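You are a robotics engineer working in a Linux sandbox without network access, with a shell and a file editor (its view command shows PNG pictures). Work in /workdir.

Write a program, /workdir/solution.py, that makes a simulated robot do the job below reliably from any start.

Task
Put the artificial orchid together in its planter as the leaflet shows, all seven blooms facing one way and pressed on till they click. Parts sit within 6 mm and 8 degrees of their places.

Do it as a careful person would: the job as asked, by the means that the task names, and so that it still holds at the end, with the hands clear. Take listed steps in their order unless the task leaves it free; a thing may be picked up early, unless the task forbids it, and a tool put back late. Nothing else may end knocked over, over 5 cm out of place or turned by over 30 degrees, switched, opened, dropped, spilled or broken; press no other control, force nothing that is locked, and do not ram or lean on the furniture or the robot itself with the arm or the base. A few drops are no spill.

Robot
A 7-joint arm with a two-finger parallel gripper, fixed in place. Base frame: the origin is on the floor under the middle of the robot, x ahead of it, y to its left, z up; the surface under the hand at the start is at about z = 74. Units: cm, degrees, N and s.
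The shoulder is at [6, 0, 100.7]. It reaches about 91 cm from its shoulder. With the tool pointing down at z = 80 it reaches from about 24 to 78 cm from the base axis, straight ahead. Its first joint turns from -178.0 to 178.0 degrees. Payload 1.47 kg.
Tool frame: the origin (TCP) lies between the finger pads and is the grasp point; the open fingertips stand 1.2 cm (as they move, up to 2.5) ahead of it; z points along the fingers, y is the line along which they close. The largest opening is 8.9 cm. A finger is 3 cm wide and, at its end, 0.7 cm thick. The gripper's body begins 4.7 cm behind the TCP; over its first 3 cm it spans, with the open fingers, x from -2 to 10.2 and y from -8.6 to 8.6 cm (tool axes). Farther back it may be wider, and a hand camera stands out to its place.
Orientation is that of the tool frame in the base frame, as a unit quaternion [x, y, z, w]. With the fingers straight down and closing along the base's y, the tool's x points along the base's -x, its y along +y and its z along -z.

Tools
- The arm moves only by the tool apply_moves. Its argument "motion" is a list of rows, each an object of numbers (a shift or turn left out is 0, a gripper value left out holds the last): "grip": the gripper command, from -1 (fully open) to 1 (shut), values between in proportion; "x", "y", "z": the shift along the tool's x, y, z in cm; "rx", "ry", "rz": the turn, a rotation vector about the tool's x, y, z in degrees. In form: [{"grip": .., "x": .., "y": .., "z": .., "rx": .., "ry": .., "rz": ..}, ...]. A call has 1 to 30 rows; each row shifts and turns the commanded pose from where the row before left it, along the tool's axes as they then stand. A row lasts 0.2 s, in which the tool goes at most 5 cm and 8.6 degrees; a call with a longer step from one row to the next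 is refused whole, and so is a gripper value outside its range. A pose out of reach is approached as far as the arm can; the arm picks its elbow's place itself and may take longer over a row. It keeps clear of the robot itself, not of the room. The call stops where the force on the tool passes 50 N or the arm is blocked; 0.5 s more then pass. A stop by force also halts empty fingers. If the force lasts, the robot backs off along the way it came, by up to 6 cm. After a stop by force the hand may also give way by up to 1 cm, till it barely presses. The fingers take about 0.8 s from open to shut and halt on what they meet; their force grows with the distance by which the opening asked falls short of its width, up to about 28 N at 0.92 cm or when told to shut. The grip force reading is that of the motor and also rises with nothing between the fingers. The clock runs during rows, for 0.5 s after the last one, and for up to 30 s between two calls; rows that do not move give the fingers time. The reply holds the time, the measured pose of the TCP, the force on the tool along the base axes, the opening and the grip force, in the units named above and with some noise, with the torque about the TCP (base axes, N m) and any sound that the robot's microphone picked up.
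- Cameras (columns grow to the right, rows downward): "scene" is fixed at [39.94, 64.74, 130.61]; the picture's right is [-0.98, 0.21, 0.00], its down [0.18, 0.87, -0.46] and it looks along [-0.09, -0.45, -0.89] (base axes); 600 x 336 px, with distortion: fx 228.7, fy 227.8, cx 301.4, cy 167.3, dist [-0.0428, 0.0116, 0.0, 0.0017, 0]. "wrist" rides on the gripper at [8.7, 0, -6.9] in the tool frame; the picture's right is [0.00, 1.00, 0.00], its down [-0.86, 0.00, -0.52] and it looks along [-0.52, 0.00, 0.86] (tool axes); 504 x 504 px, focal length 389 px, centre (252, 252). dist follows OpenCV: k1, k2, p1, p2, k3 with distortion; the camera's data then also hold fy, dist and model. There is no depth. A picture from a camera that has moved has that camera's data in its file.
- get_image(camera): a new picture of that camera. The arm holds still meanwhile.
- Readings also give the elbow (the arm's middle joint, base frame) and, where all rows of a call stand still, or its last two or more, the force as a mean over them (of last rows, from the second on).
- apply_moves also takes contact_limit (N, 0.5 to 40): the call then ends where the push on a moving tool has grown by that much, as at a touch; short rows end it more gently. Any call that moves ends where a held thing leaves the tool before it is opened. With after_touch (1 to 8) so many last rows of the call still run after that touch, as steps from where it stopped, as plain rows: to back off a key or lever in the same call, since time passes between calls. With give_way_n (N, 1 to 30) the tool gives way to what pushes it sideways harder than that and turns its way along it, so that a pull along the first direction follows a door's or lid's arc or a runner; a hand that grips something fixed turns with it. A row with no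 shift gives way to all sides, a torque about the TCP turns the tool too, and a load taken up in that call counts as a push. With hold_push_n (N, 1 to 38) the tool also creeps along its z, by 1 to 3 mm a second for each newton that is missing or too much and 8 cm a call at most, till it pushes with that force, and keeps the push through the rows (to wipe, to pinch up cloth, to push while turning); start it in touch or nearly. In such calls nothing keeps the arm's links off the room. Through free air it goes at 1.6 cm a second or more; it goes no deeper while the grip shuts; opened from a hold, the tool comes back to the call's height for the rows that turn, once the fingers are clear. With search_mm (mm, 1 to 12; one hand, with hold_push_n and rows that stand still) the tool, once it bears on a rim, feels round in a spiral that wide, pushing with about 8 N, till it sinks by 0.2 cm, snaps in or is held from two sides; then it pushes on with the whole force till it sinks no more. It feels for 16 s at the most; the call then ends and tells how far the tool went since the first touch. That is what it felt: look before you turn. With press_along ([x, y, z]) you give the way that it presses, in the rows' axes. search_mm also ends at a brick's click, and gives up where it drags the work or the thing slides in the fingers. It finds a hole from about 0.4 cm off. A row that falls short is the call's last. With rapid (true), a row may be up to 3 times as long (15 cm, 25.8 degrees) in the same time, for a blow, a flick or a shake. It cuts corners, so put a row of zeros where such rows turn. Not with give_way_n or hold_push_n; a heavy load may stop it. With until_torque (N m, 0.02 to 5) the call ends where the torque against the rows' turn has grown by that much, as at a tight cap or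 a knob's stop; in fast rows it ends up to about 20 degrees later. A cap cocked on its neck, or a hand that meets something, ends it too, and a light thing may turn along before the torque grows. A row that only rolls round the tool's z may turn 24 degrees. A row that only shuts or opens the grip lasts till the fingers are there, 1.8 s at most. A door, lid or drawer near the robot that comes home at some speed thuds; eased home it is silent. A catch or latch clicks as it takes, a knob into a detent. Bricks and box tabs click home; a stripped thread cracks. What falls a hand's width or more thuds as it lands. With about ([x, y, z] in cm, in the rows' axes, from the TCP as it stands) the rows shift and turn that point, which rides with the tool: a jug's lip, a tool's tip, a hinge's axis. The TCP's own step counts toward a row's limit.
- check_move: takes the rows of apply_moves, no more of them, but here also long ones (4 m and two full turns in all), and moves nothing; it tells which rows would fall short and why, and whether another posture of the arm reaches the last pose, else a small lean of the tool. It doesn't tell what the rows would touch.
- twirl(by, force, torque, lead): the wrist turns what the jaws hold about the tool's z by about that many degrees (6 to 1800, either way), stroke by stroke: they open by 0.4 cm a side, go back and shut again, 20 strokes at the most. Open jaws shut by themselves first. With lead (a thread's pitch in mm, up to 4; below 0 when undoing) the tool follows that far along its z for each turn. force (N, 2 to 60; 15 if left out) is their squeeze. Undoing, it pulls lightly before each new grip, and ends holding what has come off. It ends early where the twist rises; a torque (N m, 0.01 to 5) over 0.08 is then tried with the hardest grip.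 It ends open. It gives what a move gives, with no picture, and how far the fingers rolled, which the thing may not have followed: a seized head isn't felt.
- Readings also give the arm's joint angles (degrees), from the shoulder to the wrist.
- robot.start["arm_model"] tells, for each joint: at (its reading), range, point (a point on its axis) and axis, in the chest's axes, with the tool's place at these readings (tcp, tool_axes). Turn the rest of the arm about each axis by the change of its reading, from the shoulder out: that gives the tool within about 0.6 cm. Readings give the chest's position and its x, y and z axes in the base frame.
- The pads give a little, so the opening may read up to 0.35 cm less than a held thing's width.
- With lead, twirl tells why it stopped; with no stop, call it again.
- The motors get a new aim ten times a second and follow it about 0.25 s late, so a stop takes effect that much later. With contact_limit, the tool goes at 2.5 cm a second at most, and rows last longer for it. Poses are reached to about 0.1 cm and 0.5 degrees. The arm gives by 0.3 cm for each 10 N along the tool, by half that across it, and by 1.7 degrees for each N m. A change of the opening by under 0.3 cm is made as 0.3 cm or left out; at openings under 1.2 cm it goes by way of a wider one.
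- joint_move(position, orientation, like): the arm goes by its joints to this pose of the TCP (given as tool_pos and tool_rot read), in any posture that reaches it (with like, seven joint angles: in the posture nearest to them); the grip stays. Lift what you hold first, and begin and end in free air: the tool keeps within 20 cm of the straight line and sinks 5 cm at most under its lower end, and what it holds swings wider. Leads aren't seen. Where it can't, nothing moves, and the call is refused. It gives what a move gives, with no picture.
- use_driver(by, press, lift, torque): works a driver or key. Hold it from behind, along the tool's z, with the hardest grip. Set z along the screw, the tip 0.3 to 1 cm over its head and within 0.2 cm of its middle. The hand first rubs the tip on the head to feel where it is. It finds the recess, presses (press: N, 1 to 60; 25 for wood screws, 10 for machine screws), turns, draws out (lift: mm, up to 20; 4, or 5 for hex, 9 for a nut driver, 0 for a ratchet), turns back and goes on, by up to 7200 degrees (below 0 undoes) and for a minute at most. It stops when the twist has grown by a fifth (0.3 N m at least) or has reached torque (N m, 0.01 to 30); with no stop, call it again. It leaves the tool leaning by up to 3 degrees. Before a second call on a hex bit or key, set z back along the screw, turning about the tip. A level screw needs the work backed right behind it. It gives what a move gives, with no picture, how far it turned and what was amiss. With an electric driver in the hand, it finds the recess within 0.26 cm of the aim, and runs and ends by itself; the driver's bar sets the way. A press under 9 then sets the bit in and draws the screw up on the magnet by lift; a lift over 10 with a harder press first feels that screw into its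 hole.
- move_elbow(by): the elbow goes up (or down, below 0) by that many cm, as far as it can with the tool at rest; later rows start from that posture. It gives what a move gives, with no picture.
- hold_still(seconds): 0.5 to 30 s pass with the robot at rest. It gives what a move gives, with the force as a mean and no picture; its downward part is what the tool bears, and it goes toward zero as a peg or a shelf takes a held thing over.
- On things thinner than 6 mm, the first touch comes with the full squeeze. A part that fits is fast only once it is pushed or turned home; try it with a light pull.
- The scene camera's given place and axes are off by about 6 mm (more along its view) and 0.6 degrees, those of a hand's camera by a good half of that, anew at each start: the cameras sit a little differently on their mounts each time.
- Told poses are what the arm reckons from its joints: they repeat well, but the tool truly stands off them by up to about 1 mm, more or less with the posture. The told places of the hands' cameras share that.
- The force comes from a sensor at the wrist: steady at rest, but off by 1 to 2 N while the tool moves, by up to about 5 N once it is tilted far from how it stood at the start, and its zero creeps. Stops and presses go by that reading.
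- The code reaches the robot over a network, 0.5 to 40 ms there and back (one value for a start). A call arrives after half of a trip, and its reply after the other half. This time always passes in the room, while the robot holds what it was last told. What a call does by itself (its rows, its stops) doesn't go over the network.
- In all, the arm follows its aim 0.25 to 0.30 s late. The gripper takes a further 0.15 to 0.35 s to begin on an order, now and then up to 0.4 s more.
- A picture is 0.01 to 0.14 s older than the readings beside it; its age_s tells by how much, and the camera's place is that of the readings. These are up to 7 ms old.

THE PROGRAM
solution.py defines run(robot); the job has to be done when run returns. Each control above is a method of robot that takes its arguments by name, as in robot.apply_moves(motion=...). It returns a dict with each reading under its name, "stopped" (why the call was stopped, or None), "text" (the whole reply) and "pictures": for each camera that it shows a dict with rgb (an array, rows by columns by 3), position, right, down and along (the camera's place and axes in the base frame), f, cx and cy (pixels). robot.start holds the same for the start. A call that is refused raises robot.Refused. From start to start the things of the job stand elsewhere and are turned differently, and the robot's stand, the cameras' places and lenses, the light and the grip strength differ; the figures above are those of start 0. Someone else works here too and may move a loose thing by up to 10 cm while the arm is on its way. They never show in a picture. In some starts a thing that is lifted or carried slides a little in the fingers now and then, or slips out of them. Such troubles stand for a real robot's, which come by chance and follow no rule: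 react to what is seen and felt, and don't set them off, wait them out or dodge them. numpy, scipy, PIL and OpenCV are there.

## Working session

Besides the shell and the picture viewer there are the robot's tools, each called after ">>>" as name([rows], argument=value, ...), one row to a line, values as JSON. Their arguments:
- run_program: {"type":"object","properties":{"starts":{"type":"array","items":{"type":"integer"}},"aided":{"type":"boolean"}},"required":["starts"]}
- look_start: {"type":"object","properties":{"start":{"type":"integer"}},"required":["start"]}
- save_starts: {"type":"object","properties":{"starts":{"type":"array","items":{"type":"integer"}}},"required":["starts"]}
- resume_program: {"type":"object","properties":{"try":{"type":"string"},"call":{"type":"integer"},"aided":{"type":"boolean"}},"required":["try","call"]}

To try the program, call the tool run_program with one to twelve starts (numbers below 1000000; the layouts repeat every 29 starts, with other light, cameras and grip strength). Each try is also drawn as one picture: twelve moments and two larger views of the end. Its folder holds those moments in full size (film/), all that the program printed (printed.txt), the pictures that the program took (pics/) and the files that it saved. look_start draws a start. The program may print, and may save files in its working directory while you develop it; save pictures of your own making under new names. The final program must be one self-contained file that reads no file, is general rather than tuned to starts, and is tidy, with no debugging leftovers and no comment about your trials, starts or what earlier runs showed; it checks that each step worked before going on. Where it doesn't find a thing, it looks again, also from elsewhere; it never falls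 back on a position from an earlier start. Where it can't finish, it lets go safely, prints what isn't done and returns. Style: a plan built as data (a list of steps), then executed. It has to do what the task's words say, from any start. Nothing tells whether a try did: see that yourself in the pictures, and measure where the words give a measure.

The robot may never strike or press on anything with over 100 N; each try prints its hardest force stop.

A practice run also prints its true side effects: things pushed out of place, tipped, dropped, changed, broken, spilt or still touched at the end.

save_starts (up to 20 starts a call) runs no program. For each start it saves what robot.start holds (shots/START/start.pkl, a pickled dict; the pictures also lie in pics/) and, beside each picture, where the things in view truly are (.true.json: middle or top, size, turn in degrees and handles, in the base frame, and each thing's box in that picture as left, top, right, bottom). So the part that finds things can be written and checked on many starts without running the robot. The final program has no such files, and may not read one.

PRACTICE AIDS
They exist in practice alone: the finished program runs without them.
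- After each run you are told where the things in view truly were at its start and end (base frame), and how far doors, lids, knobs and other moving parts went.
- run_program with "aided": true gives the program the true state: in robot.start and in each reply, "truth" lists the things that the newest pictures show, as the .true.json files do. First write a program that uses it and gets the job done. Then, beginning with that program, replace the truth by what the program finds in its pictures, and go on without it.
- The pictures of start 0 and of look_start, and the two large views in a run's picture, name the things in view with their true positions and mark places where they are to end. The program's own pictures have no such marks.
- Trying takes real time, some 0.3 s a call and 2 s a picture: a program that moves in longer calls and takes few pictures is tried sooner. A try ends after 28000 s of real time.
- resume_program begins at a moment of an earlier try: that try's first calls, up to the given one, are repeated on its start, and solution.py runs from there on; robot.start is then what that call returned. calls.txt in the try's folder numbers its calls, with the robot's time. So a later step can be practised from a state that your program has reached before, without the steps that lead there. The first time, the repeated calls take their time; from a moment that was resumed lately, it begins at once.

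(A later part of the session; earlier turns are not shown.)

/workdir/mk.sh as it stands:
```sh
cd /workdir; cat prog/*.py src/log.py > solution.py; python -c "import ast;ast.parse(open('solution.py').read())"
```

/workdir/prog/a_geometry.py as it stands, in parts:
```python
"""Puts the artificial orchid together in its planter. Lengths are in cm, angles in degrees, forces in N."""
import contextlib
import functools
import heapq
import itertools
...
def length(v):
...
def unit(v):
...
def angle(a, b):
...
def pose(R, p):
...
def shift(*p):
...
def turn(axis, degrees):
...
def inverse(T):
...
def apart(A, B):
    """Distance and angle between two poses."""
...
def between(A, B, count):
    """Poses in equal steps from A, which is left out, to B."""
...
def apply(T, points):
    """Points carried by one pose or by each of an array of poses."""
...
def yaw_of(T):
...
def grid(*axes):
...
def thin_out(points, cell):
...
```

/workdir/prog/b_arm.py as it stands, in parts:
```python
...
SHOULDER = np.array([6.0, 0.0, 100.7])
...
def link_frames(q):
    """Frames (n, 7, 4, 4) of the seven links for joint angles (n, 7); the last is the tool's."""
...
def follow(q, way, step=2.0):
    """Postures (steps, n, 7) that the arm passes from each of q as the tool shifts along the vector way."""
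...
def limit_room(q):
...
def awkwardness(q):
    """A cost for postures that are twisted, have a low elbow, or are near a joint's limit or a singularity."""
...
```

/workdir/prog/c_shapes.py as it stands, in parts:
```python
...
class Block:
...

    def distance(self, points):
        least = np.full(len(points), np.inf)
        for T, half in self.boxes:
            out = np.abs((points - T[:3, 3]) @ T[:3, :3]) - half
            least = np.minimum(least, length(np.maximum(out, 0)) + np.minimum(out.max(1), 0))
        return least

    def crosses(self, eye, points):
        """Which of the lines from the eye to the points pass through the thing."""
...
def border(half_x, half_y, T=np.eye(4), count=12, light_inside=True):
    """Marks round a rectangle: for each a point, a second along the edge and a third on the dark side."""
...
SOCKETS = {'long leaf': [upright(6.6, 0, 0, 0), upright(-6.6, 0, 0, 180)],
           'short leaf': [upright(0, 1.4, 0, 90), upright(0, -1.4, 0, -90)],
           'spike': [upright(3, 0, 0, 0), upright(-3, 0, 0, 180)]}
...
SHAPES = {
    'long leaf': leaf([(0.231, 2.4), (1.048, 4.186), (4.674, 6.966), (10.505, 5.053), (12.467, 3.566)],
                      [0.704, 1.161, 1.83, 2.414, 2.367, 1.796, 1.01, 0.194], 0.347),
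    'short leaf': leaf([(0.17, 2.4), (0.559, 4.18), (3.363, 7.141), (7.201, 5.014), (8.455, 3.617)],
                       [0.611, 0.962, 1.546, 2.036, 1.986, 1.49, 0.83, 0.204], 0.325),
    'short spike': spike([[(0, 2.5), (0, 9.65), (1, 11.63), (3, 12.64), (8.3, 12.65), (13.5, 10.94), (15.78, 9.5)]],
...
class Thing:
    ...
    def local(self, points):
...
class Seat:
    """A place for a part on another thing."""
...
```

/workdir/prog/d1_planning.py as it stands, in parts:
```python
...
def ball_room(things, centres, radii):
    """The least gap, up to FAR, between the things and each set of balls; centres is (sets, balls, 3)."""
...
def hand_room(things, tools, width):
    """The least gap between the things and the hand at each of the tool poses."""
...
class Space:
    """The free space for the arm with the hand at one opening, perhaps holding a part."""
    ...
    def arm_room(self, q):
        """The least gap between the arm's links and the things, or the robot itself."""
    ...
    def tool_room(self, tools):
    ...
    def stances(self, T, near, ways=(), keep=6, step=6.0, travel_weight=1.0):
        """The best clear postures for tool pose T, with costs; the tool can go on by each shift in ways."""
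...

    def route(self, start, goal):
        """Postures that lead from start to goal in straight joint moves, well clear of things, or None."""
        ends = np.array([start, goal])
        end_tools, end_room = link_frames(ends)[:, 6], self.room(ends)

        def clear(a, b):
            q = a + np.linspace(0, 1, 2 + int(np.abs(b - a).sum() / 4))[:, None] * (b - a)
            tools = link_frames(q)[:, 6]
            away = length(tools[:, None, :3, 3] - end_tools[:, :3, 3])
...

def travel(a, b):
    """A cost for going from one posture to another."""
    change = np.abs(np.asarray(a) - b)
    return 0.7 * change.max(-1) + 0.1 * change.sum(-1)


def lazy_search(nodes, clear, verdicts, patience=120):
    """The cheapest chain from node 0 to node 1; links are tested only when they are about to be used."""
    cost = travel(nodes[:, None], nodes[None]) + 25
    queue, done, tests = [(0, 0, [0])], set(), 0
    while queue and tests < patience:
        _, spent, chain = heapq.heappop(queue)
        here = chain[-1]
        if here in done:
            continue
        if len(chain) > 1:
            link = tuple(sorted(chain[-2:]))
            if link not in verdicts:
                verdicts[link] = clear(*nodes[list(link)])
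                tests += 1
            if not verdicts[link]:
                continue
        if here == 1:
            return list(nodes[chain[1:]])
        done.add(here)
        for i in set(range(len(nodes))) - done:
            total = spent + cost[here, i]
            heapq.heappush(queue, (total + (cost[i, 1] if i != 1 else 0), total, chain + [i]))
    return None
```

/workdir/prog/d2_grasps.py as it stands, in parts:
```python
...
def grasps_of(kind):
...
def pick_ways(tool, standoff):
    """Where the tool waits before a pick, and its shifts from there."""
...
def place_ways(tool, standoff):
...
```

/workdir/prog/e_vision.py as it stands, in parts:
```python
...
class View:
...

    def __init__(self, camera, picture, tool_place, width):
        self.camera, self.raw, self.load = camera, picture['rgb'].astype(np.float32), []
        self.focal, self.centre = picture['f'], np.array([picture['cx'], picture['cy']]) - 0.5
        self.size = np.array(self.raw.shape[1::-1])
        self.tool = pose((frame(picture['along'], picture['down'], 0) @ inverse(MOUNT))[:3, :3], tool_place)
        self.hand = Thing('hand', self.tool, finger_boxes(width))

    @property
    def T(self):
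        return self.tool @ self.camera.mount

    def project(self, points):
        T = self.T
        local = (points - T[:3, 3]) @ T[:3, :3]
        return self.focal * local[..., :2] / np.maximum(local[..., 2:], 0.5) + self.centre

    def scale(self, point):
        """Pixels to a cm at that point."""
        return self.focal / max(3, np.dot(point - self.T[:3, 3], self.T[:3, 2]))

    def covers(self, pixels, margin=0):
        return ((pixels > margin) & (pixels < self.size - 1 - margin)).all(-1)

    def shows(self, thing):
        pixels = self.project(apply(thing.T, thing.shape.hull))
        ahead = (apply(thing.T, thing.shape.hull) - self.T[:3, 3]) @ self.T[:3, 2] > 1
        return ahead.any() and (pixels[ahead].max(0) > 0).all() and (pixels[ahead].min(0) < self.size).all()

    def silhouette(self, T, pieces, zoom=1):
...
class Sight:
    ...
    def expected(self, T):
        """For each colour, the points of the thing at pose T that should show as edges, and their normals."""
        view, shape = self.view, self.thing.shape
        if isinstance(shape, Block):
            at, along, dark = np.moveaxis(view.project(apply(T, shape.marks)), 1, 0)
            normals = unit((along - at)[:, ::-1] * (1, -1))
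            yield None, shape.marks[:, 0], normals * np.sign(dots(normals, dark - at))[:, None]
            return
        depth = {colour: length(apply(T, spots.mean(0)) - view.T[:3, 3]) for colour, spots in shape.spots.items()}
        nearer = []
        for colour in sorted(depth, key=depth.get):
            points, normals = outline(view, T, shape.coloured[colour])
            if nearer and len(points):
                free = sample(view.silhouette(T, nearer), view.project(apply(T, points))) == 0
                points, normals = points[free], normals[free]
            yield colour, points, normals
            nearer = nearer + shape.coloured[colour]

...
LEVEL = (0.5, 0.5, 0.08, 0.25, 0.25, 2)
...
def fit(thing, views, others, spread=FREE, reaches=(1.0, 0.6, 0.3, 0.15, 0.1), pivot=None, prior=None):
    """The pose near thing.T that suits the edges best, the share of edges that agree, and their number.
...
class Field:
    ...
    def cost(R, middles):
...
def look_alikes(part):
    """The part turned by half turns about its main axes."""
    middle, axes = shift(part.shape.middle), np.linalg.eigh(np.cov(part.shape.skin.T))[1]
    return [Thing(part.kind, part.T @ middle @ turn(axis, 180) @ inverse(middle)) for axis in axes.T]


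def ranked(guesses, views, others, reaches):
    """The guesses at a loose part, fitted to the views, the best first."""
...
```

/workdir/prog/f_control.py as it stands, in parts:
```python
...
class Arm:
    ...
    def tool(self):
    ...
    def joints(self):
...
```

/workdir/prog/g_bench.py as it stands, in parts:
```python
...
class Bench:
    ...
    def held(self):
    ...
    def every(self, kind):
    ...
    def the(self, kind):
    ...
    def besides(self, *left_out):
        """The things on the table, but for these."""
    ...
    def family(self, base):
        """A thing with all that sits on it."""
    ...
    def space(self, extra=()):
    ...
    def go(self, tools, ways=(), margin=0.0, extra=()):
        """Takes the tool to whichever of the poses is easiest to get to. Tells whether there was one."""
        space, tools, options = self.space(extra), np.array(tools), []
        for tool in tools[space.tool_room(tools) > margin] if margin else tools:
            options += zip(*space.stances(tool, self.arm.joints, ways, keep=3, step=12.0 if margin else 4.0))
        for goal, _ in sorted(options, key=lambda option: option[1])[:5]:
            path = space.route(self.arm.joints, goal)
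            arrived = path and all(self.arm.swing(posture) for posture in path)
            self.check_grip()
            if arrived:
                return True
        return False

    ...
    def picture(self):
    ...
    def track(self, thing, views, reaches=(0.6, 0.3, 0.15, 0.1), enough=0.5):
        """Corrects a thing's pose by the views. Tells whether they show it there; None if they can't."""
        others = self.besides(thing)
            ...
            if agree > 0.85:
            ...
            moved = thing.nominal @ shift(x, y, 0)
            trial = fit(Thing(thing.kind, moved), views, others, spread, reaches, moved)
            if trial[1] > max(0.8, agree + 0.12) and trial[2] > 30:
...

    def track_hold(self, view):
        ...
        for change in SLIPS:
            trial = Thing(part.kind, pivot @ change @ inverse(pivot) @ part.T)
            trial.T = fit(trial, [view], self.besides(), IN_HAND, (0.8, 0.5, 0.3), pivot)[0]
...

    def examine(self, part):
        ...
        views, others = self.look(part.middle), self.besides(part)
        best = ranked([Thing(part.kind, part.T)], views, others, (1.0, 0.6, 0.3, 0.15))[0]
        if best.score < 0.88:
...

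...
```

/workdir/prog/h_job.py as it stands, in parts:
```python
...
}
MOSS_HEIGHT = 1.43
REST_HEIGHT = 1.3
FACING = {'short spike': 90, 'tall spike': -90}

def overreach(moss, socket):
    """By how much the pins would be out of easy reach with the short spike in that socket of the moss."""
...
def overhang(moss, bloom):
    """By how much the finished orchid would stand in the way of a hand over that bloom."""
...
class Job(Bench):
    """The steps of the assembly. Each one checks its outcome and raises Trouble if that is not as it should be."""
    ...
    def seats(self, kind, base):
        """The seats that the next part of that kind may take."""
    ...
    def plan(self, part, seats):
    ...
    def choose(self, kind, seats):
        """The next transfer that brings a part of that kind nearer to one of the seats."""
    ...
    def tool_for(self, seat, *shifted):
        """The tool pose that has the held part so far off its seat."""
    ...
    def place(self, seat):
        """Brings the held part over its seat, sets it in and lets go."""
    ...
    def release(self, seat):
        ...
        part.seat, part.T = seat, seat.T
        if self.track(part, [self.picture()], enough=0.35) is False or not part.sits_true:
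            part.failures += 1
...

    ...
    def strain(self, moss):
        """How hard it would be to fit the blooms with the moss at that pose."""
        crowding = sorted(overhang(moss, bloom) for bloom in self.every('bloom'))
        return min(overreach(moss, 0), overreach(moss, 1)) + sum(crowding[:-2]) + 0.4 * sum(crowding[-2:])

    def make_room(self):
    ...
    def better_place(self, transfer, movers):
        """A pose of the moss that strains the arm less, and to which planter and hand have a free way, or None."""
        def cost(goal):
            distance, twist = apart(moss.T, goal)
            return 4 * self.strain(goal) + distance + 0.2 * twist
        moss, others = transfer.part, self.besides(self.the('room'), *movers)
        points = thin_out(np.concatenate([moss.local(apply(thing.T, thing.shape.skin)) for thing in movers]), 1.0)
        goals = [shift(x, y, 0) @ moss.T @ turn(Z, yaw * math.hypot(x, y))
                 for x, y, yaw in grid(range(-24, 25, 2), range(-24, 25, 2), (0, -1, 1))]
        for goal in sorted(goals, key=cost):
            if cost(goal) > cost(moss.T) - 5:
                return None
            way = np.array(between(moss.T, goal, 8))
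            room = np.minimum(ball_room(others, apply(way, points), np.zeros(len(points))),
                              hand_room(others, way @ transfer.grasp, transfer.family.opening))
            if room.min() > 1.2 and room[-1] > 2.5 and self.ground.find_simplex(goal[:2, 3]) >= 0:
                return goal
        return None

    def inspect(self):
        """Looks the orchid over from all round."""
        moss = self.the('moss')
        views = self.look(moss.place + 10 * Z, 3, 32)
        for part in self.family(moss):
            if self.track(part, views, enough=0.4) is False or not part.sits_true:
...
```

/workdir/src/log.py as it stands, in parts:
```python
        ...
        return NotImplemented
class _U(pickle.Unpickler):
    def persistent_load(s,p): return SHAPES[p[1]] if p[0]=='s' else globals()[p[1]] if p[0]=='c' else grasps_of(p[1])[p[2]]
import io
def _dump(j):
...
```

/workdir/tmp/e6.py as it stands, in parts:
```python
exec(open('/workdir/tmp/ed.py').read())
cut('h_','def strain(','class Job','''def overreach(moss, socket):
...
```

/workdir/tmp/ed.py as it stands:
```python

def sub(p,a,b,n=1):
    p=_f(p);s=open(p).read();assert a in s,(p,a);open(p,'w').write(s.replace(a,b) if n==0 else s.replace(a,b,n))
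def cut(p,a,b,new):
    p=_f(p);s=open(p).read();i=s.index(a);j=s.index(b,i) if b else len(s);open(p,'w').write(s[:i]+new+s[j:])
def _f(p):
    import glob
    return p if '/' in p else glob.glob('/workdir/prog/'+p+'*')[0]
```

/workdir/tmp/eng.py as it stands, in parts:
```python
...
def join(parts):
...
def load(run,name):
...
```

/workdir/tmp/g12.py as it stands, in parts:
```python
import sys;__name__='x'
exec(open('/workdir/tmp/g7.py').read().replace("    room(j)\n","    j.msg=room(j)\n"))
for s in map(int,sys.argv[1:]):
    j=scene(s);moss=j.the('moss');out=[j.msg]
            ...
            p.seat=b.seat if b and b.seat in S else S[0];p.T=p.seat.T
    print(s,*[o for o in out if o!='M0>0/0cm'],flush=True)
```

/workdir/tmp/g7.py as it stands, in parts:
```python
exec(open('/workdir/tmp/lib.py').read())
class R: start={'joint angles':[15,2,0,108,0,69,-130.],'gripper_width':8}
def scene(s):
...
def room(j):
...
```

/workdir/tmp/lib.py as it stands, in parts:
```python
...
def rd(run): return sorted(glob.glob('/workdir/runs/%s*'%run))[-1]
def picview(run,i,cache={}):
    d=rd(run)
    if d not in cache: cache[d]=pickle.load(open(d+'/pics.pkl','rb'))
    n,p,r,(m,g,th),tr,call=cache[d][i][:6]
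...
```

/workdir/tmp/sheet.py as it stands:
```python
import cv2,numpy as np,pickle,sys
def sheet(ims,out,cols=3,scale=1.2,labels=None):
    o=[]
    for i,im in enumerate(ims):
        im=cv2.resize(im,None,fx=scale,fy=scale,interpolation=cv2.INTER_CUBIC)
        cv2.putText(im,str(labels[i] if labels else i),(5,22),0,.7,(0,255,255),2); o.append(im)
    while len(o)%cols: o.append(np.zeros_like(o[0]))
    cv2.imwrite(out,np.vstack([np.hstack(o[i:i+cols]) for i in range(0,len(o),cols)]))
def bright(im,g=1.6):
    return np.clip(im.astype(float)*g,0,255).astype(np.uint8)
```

```bash
cd /workdir && cat > tmp/st.py <<'E'
exec(open('/workdir/tmp/lib.py').read())
import io
_src=open('/workdir/src/log.py').read();exec(_src[_src.index('class _U('):_src.index('import io')])
def state(run,i):
    run=run.replace('/','_start');P=pickle.load(open(rd(run)+'/pics.pkl','rb'))[i]
    class R: start=P[2]
    j=Job(R);d,g=_U(io.BytesIO(P[6])).load();j.__dict__.update(d);j.arm.grip=g
    return j
E
cat > tmp/k3.py <<'E'
exec(open('/workdir/tmp/st.py').read())
def dbg(j,tool,ways):
    sp=j.space();q,c=sp.stances(tool,j.arm.joints,ways,keep=3,step=4.0);print('start',j.arm.joints,'room',sp.room(j.arm.joints[None]),sp.arm_room(j.arm.joints[None]))
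    print(q.round(),c.round(),sp.room(q) if len(q) else None)
    for g in q: t0=time.time();print(sp.route(j.arm.joints,g) is not None,time.time()-t0)
    for t in j.besides(): 
        r=Space([t],j.arm.width,j.held and apply(inverse(j.carried.grasp),j.held.shape.skin)).tool_room([j.arm.tool,tool])
        if r.min()<2: print(t.kind,r.round(2))
j=state('035/33',56);S=j.seats('short leaf',j.the('moss'));seat=j.choose('short leaf',S).seat
dbg(j,j.tool_for(seat,0,0,4.5),place_ways(j.tool_for(seat,0,0,0),4.5)[1])
j=state('035/57',50);S=j.seats('short leaf',j.the('moss'));t=j.choose('short leaf',S);j.arm.reading['gripper_width']=t.family.opening
dbg(j,*pick_ways(t.part.T@t.grasp,4.5))
E
python tmp/k3.py
```

```text
start [ 74.2  45.4  24.9  67.3 -18.2  72.5 140. ] room [-0.33514141] [4.56660547]
[[  42.   28.   35.   89.  -16.   69. -147.]
 [  51.   25.   22.   89.  -10.   67. -151.]
 [  34.   31.   46.   88.  -23.   70. -143.]] [239. 241. 242.] [1.35760176 1.35760176 1.35760176]
False 0.7165355682373047
False 0.6920387744903564
False 0.6331524848937988
moss [6.   1.87]
leaf rack [1.89 6.  ]
short leaf [6.   1.36]
long leaf [-0.36  5.4 ]
start [  81.2   11.8   14.1  163.2 -150.6   77.2 -108.5] room [2.59412502] [2.96156721]
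[[ 60.   8.  17. 122.  -1.  48. -51.]
 [ 37.  10.  41. 122.  -6.  49. -47.]
 [ 89.   8. -13. 122.   4.  48. -55.]] [135. 136. 140.] [3.42418396 3.42418396 3.42418396]
False 0.7282912731170654
False 0.7048196792602539
False 0.7546899318695068
```

```bash
cd /workdir && cat > tmp/e1.py <<'E'
exec(open('/workdir/tmp/ed.py').read())
cut('d1',"    def route(self","def travel(",'''    def route(self, start, goal, gap):
        """Postures that lead from start to goal in straight joint moves, or None.

        They keep the gap to all things, except near the ends, from where the room has to grow.
        """
        ends = np.array([start, goal])
        end_tools, end_room = link_frames(ends)[:, 6], self.room(ends)
        steepest = angle(end_tools[:, :3, 2], -Z).max() + 35

        def clear(a, b):
            q = a + np.linspace(0, 1, 2 + int(np.abs(b - a).sum() / 4))[:, None] * (b - a)
            tools = link_frames(q)[:, 6]
            away = length(tools[:, None, :3, 3] - end_tools[:, :3, 3])
            need = np.minimum(gap, (np.minimum(0.2 * gap * end_room, end_room - 0.1) + 0.04 * gap * away).min(1))
            return angle(tools[:, :3, 2], -Z).max() < steepest and all(
                (self.room(q[part]) >= need[part]).all() for part in (np.s_[::5], np.s_[:]))

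        if clear(start, goal):
            return [goal]
        stops = np.array([stop for q, T in zip(ends, end_tools)
                          for way in (Z, unit(Z - T[:3, 2]), -T[:3, 2], unit(Z + unit((SHOULDER - T[:3, 3]) * (1, 1, 0))))
                          for stop in follow(q, 32 * way, 4)[[1, 2, 4, 6, 8], 0]])
        random, nodes, verdicts = np.random.default_rng(0), ends, {}
        for spread in (0, 15, 25, 50, 80):
            mix, (a, b) = random.random((100, 1)), stops[random.integers(len(stops), size=(2, 100))]
            extra = a * mix + b * (1 - mix) + random.normal(0, spread, a.shape) if spread else stops
            extra = extra[(limit_room(extra) > 4) & (angle(link_frames(extra)[:, 6, :3, 2], -Z) < steepest)]
            extra = extra[self.room(extra) > 0.8 * gap]
            nodes = np.r_[nodes, extra[np.argsort(awkwardness(extra))][:24 if spread else 40]]
            path = lazy_search(nodes, clear, verdicts)
            if path:
                return path
        return None


''')
sub('d1',"patience=120","patience=200")
sub('g_',"""        for goal, _ in sorted(options, key=lambda option: option[1])[:5]:
            path = space.route(self.arm.joints, goal)""","""        for gap, (goal, _) in itertools.product((3.5, 1.8), sorted(options, key=lambda option: option[1])[:4]):
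            path = space.route(self.arm.joints, goal, gap)""")
E
python tmp/e1.py; sed -i 's/print(sp.route(j.arm.joints,g) is not None,time.time()-t0)/print([(lambda p:p and np.round(p).tolist())(sp.route(j.arm.joints,g,gap)) for gap in (3.5,1.8)],time.time()-t0)/' tmp/k3.py; python tmp/k3.py 2>&1 | sed 's/\.0\b//g'
```

```text
start [ 74.2  45.4  24.9  67.3 -18.2  72.5 140. ] room [-0.33514141] [4.56660547]
[[  42.   28.   35.   89.  -16.   69. -147.]
 [  51.   25.   22.   89.  -10.   67. -151.]
 [  34.   31.   46.   88.  -23.   70. -143.]] [239. 241. 242.] [1.35760176 1.35760176 1.35760176]
[[[70, 54, 59, 59, -39, 55, 53], [57, 22, 26, 78, -18, 49, 16], [42, 28, 35, 89, -16, 69, -147]], [[77, 51, 31, 59, -32, 71, 131], [57, 22, 26, 78, -18, 49, 16], [42, 28, 35, 89, -16, 69, -147]]] 2.4535765647888184
[[[71, 54, 58, 59, -38, 55, 53], [61, 21, 21, 78, -16, 49, 14], [51, 25, 22, 89, -10, 67, -151]], [[77, 51, 31, 59, -32, 71, 131], [61, 21, 21, 78, -16, 49, 14], [51, 25, 22, 89, -10, 67, -151]]] 2.1556789875030518
[[[62, 41, 51, 82, -17, 52, -109], [36, 29, 47, 77, -21, 82, -145], [34, 31, 46, 88, -23, 70, -143]], [[77, 51, 31, 59, -32, 71, 131], [18, 42, 46, 82, -16, 67, -126], [34, 31, 46, 88, -23, 70, -143]]] 1.881291389465332
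moss [6.   1.87]
leaf rack [1.89 6.  ]
short leaf [6.   1.36]
long leaf [-0.36  5.4 ]
start [  81.2   11.8   14.1  163.2 -150.6   77.2 -108.5] room [2.59412502] [2.96156721]
[[ 60.   8.  17. 122.  -1.  48. -51.]
 [ 37.  10.  41. 122.  -6.  49. -47.]
 [ 89.   8. -13. 122.   4.  48. -55.]] [135. 136. 140.] [3.42418396 3.42418396 3.42418396]
[None, [[80, -11, 14, 165, -148, 57, -114], [60, 8, 17, 122, -1, 48, -51]]] 1.0540118217468262
[None, [[80, -11, 14, 165, -148, 57, -114], [37, 10, 41, 122, -6, 49, -47]]] 1.0199899673461914
[None, [[80, -11, 14, 165, -148, 57, -114], [89, 8, -13, 122, 4, 48, -55]]] 0.9601516723632812
```

```bash
cd /workdir && cat > tmp/e1.py <<'E'
exec(open('/workdir/tmp/ed.py').read())
sub('d1',"""            away = length(tools[:, None, :3, 3] - end_tools[:, :3, 3])
""","""            away = length(tools[:, None, :3] - end_tools[:, :3]).max(-1)
""") if 0 else None
sub('d1',"""            away = length(tools[:, None, :3, 3] - end_tools[:, :3, 3])
""","""            away = length(apply(tools, corners)[:, None] - apply(end_tools, corners)).max(-1)
""")
sub('d1',"""        steepest = angle(end_tools[:, :3, 2], -Z).max() + 35
""","""        steepest, corners = angle(end_tools[:, :3, 2], -Z).max() + 35, np.array([3 * X, -3 * X, 3 * Y, -3 * Y])
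""")
E
python tmp/e1.py; python tmp/k3.py 2>&1 | sed 's/\.0\b//g' | grep '^\[\[\[\|None' | cut -c1-200; grep -n "#[0-9]* track short spike" runs/035_start36/log.txt | head -3 | cut -c1-60;  cat tmp/g11.py | head -40
```

```text
[[[68, 38, 42, 82, -12, 50, -112], [62, 14, 38, 86, -33, 73, -138], [42, 28, 35, 89, -16, 69, -147]], [[77, 51, 31, 59, -32, 71, 131], [57, 22, 26, 78, -18, 49, 16], [42, 28, 35, 89, -16, 69, -147]]] 
[[[76, 36, 31, 82, -7, 50, -115], [71, 12, 26, 86, -27, 72, -142], [51, 25, 22, 89, -10, 67, -151]], [[77, 51, 31, 59, -32, 71, 131], [61, 21, 21, 78, -16, 49, 14], [51, 25, 22, 89, -10, 67, -151]]] 2
[[[62, 41, 51, 82, -17, 52, -109], [55, 17, 48, 86, -39, 74, -135], [34, 31, 46, 88, -23, 70, -143]], [[77, 51, 31, 59, -32, 71, 131], [18, 42, 46, 82, -16, 67, -126], [34, 31, 46, 88, -23, 70, -143]]
[None, [[80, -11, 14, 165, -148, 57, -114], [60, 8, 17, 122, -1, 48, -51]]] 1.114278793334961
[None, [[80, -11, 14, 165, -148, 57, -114], [37, 10, 41, 122, -6, 49, -47]]] 1.0878088474273682
[None, [[80, -11, 14, 165, -148, 57, -114], [89, 8, -13, 122, 4, 48, -55]]] 1.0567970275878906
226: 619.2     #80 track short spike True (0.97, 210) [-0.03
250: 663.1      #86 track short spike True (0.99, 211) [0.02
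270: 697.4     #89 track short spike True (0.99, 195) [-0.05
import sys;__name__='x'
exec(open('/workdir/tmp/g7.py').read())
for s in map(int,sys.argv[1:]):
    j=scene(s);moss=j.the('moss')
    for kind in ('long leaf','short leaf'):
        for t,T in zip(j.every(kind),SOCKETS[kind]): t.seat=Seat(moss,T);t.T=t.seat.T
    for kind,base,n in (('short spike','moss',1),('bloom','short spike',3),('tall spike','moss',1),('bloom','tall spike',4)):
        for _ in range(n):
            S=j.seats(kind,j.the(base))
            try: b=j.choose(kind,S);p=b.part
            except Trouble: b=None;p=[t for t in j.every(kind) if not t.base or t.base.kind in RACKS][0]
            if kind=='bloom' and (not b or b.cost>200):
                f=grasps_of('bloom')[0];O=j.besides(p);sp=Space(O,4);print(s,base,'pin',S[0].T[:3,3].round(),'r',length(S[0].T[:2,3]).round(),'facing',round(yaw_of(S[0].T)-np.degrees(np.arctan2(*S[0].T[1::-1,3]))),'bloom',p.place.round(),p.base and p.base.kind)
                for nm,T,w in (('pick',p.T,pick_ways),('place',S[0].T,place_ways)):
                    c=clearance_costs(O,T@f.poses,f.opening,3);lean=angle(f.poses[:,:3,2],-Z).round();ok=np.isfinite(c)
                    st=[min(sp.stances(w(T@G,3)[0],j.arm.joints,w(T@G,3)[1])[1],default=np.inf) if o else np.inf for G,o in zip(f.poses,ok)]
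                    print('  ',nm,{int(a):(int(ok[lean==a].sum()),float(np.min(np.array(st)[lean==a]).round())) for a in np.unique(lean)})
            p.seat=b.seat if b and b.seat in S else S[0];p.T=p.seat.T
```

```bash
cd /workdir && cat > tmp/k4.py <<'E'
exec(open('/workdir/tmp/st.py').read())
j=state('035/36',86);moss=j.the('moss');S=j.seats('bloom',j.the('short spike'))
print(moss.place,yaw_of(moss.T))
for p in j.every('bloom'):
    t=j.plan(p,S);print(p.place.round(1),apply(inverse(moss.T),p.place).round(1),round(overhang(moss.T,p),1),t and round(t.cost))
p=max(j.every('bloom'),key=lambda b:overhang(moss.T,b));f=grasps_of('bloom')[0];tools=p.T@f.poses
for o in j.besides(p):
    r=np.min([hand_room([o],m(tools,d),f.opening) for m in (backed,raised) for d in (0,1,2,3)],0)
    if r.min()<.3: print(o.kind,o.place.round(1),{(int(a),int(s)):round(float(r[(l==a)&(sg==s)].max()),1) for l in [angle(f.poses[:,:3,2],-Z).round()*np.where(f.poses[:,0,2]<-.01,-1,1)] for sg in [np.sign(f.poses[:,1,1])] for a in np.unique(l) for s in (1,-1) if ((l==a)&(sg==s)).any()})
E
python tmp/k4.py
```

```text
[42.78134598 40.52168883 82.42992395] 135.50969513531598
[67.2  8.4 77.1] [-40.    5.8  -5.4] 0 63
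[60.   6.1 77. ] [-36.4  12.5  -5.4] 0 44
[50.6 16.  77.1] [-22.8  12.1  -5.4] 0 45
[55.3 11.1 77.1] [-29.6  12.3  -5.4] 0 44
[53.1 23.1 77. ] [-19.6   5.2  -5.4] 5.2 None
[62.6 13.3 77. ] [-33.2   5.6  -5.4] 0 49
[57.8 18.2 77.1] [-26.4   5.4  -5.4] 0.2 45
room [0. 0. 0.] {(0, 1): 3.8, (0, -1): 3.8, (15, 1): 3.4, (15, -1): 3.4, (30, 1): 2.9, (30, -1): 2.9, (45, 1): 2.6, (45, -1): 2.6, (60, 1): -0.8, (60, -1): 2.4, (75, 1): -2.9, (75, -1): 2.5, (90, 1): -6.0, (90, -1): -0.7}
spike rack [66.6 22.2 77. ] {(0, 1): 1.9, (0, -1): 1.9, (15, 1): 1.7, (15, -1): 1.7, (30, 1): 1.7, (30, -1): 1.7, (45, 1): 0.1, (45, -1): 1.5, (60, 1): -1.2, (60, -1): 1.1, (75, 1): -2.4, (75, -1): -0.6, (90, 1): -2.0, (90, -1): -3.3}
leaflet [62.3 47.1 74. ] {(0, 1): 6.0, (0, -1): 6.0, (15, 1): 6.0, (15, -1): 6.0, (30, 1): 6.0, (30, -1): 6.0, (45, 1): 6.0, (45, -1): 6.0, (60, 1): 1.9, (60, -1): 1.9, (75, 1): -3.8, (75, -1): -3.8, (90, 1): -6.2, (90, -1): -6.2}
tall spike [65.6 26.9 77. ] {(0, 1): 2.5, (0, -1): 4.3, (15, 1): 1.7, (15, -1): 1.7, (30, 1): -1.8, (30, -1): -1.8, (45, 1): -0.6, (45, -1): -0.6, (60, 1): 0.4, (60, -1): 0.4, (75, 1): 0.2, (75, -1): 0.2, (90, 1): -0.2, (90, -1): -0.2}
long leaf [47.5 35.8 82.4] {(0, 1): -0.1, (0, -1): -0.1, (15, 1): -2.3, (15, -1): -2.3, (30, 1): -2.4, (30, -1): -2.4, (45, 1): -2.1, (45, -1): -2.1, (60, 1): 0.1, (60, -1): 0.1, (75, 1): 2.0, (75, -1): 1.2, (90, 1): 2.7, (90, -1): 2.0}
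```

```bash
cd /workdir && cat > tmp/e1.py <<'E'
exec(open('/workdir/tmp/ed.py').read())
sub('a_',"import contextlib\n","import contextlib\nimport copy\n")
sub('c_',"BOARD = ","MOSS_HEIGHT = 1.43\nRIM = border(10, 4.4, shift(0, 0, -MOSS_HEIGHT), 24)\nBOARD = ")
sub('h_',"MOSS_HEIGHT = 1.43\n","")
sub('c_','''    def distance(self, points):
        return self.shape.distance(self.local(points))
''','''    @property
    def marks(self):
        """A block's marks. The moss in the planter also has those of the planter's rim."""
        return np.r_[self.shape.marks, RIM] if self.kind == 'moss' and self.seat else self.shape.marks

    def at(self, T):
        """A copy at another pose."""
        moved = copy.copy(self)
        moved.T = T
        return moved

    def distance(self, points):
        return self.shape.distance(self.local(points))
''')
sub('e_',"""            at, along, dark = np.moveaxis(view.project(apply(T, shape.marks)), 1, 0)
""","""            marks = self.thing.marks
            marks = marks[~shape.crosses(apply(inverse(T), view.T[:3, 3]), marks[:, 0])]
            at, along, dark = np.moveaxis(view.project(apply(T, marks)), 1, 0)
""")
sub('e_',"yield None, shape.marks[:, 0],","yield None, marks[:, 0],")
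sub('e_',"Thing(part.kind, part.T @ middle @ turn(axis, 180) @ inverse(middle))","part.at(part.T @ middle @ turn(axis, 180) @ inverse(middle))")
sub('g_',"fit(Thing(thing.kind, moved), views","fit(thing.at(moved), views")
sub('g_',"Thing(part.kind, pivot @ change @ inverse(pivot) @ part.T)","part.at(pivot @ change @ inverse(pivot) @ part.T)")
sub('g_',"ranked([Thing(part.kind, part.T)]","ranked([part.at(part.T)]")
sub('h_',"self.track(part, [self.picture()], enough=0.35)","self.track(part, [self.picture()], (0.9, 0.5, 0.3, 0.15, 0.1), 0.35)")
sub('h_',"""        return min(overreach(moss, 0), overreach(moss, 1)) + sum(crowding[:-2]) + 0.4 * sum(crowding[-2:])
""","""        crowding[-2:] = [max(0.3 * amount, amount - 1.5) for amount in crowding[-2:]]
        return min(overreach(moss, 0), overreach(moss, 1)) + sum(crowding)
""")
cut('h_',"        def cost(goal):","    def inspect(",'''        def cost(goal):
            distance, twist = apart(moss.T, goal)
            return 6 * self.strain(goal) + distance + 0.2 * twist

        def room(poses, points):
            return ball_room(others, apply(poses, points), np.zeros(len(points))).min()
        moss, others = transfer.part, self.besides(self.the('room'), *movers)
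        body = thin_out(np.concatenate([moss.local(apply(thing.T, thing.shape.skin)) for thing in movers]), 1.0)
        leaves = thin_out(np.concatenate([apply(T, SHAPES[kind].skin) for kind in ('long leaf', 'short leaf')
                                          for T in SOCKETS[kind]]), 1.0)
        goals = [shift(x, y, 0) @ moss.T @ turn(Z, yaw * math.hypot(x, y))
                 for x, y, yaw in grid(range(-24, 25, 2), range(-24, 25, 2), (0, -1, 1))]
        for goal in sorted(goals, key=cost):
            if cost(goal) > cost(moss.T) - 3:
                return None
            way = np.array(between(moss.T, goal, 8))
            if (room(way, body) > 1.2 and room(way[-1:], np.r_[body, leaves]) > 2 and self.ground.find_simplex(goal[:2, 3]) >= 0
                    and hand_room(others, way @ transfer.grasp, transfer.family.opening).min() > 1.2):
                return goal
        return None

''')
E
python tmp/e1.py; cat > tmp/k4.py <<'E'
import sys;__name__='x'
exec(open('/workdir/tmp/g7.py').read().replace("    room(j)\n","    j.msg=room(j)\n"))
out=[]
for s in range(29,58):
    j=scene(s);moss=j.the('moss');o=j.msg
    for kind in ('long leaf','short leaf'):
        for t,T in zip(j.every(kind),SOCKETS[kind]): t.seat=Seat(moss,T);t.T=t.seat.T
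    r=room(j)
    if o!='M0>0/0cm': out.append('%d %s %s'%(s,o,r if r!='M0>0/0cm' else ''))
print('; '.join(out))
exec(open('/workdir/tmp/st.py').read())
j=state('035/31',87);v=[picview('035_start31',i)[0] for i in (87,88,89)]
for u in v:u.load=[j.held.at(u.tool@inverse(j.carried.grasp))]
for n in (1,2,3):
    m=j.the('moss');print(fit(m,v[:n],j.besides(m),LEVEL,(.6,.3,.15,.1),m.nominal,m.nominal)[1:],j.track(m,v[:n]),m.place,yaw_of(m.T))
E
python tmp/k4.py
```

```text
29 M9>0/8cm ; 30 M17>0/7cm ; 31 M2>1/3cm M1>1/0cm; 32 M12>0/4cm ; 33 M10>0/10cm ; 35 M6>0/6cm ; 36 M4>0/4cm ; 37 M22>0/6cm ; 39 M36>0/7cm ; 40 M2>0/2cm ; 43 M15>0/4cm ; 44 M4>0/4cm ; 46 M3>0/4cm ; 47 M5>0/6cm ; 48 M13>0/9cm ; 49 M49>0/18cm ; 51 M10>6/9cm M6>0/6cm; 52 M9>0/7cm ; 53 M1>1/0cm M1>1/0cm; 55 M7>0/8cm ; 56 M29>0/14cm ; 57 M5>0/4cm 
(np.float64(0.8421052631578947), np.int64(19)) True [42.28635857 46.59406883 82.41949367] 131.59874868737336
(np.float64(0.8235294117647058), np.int64(34)) True [42.26711267 46.62386719 82.42071368] 131.60446504719164
(np.float64(0.875), np.int64(48)) True [42.29255008 46.60654331 82.41132501] 131.63311247285384
```

```bash
cd /workdir && sh mk.sh
```

```text
(no output)
```

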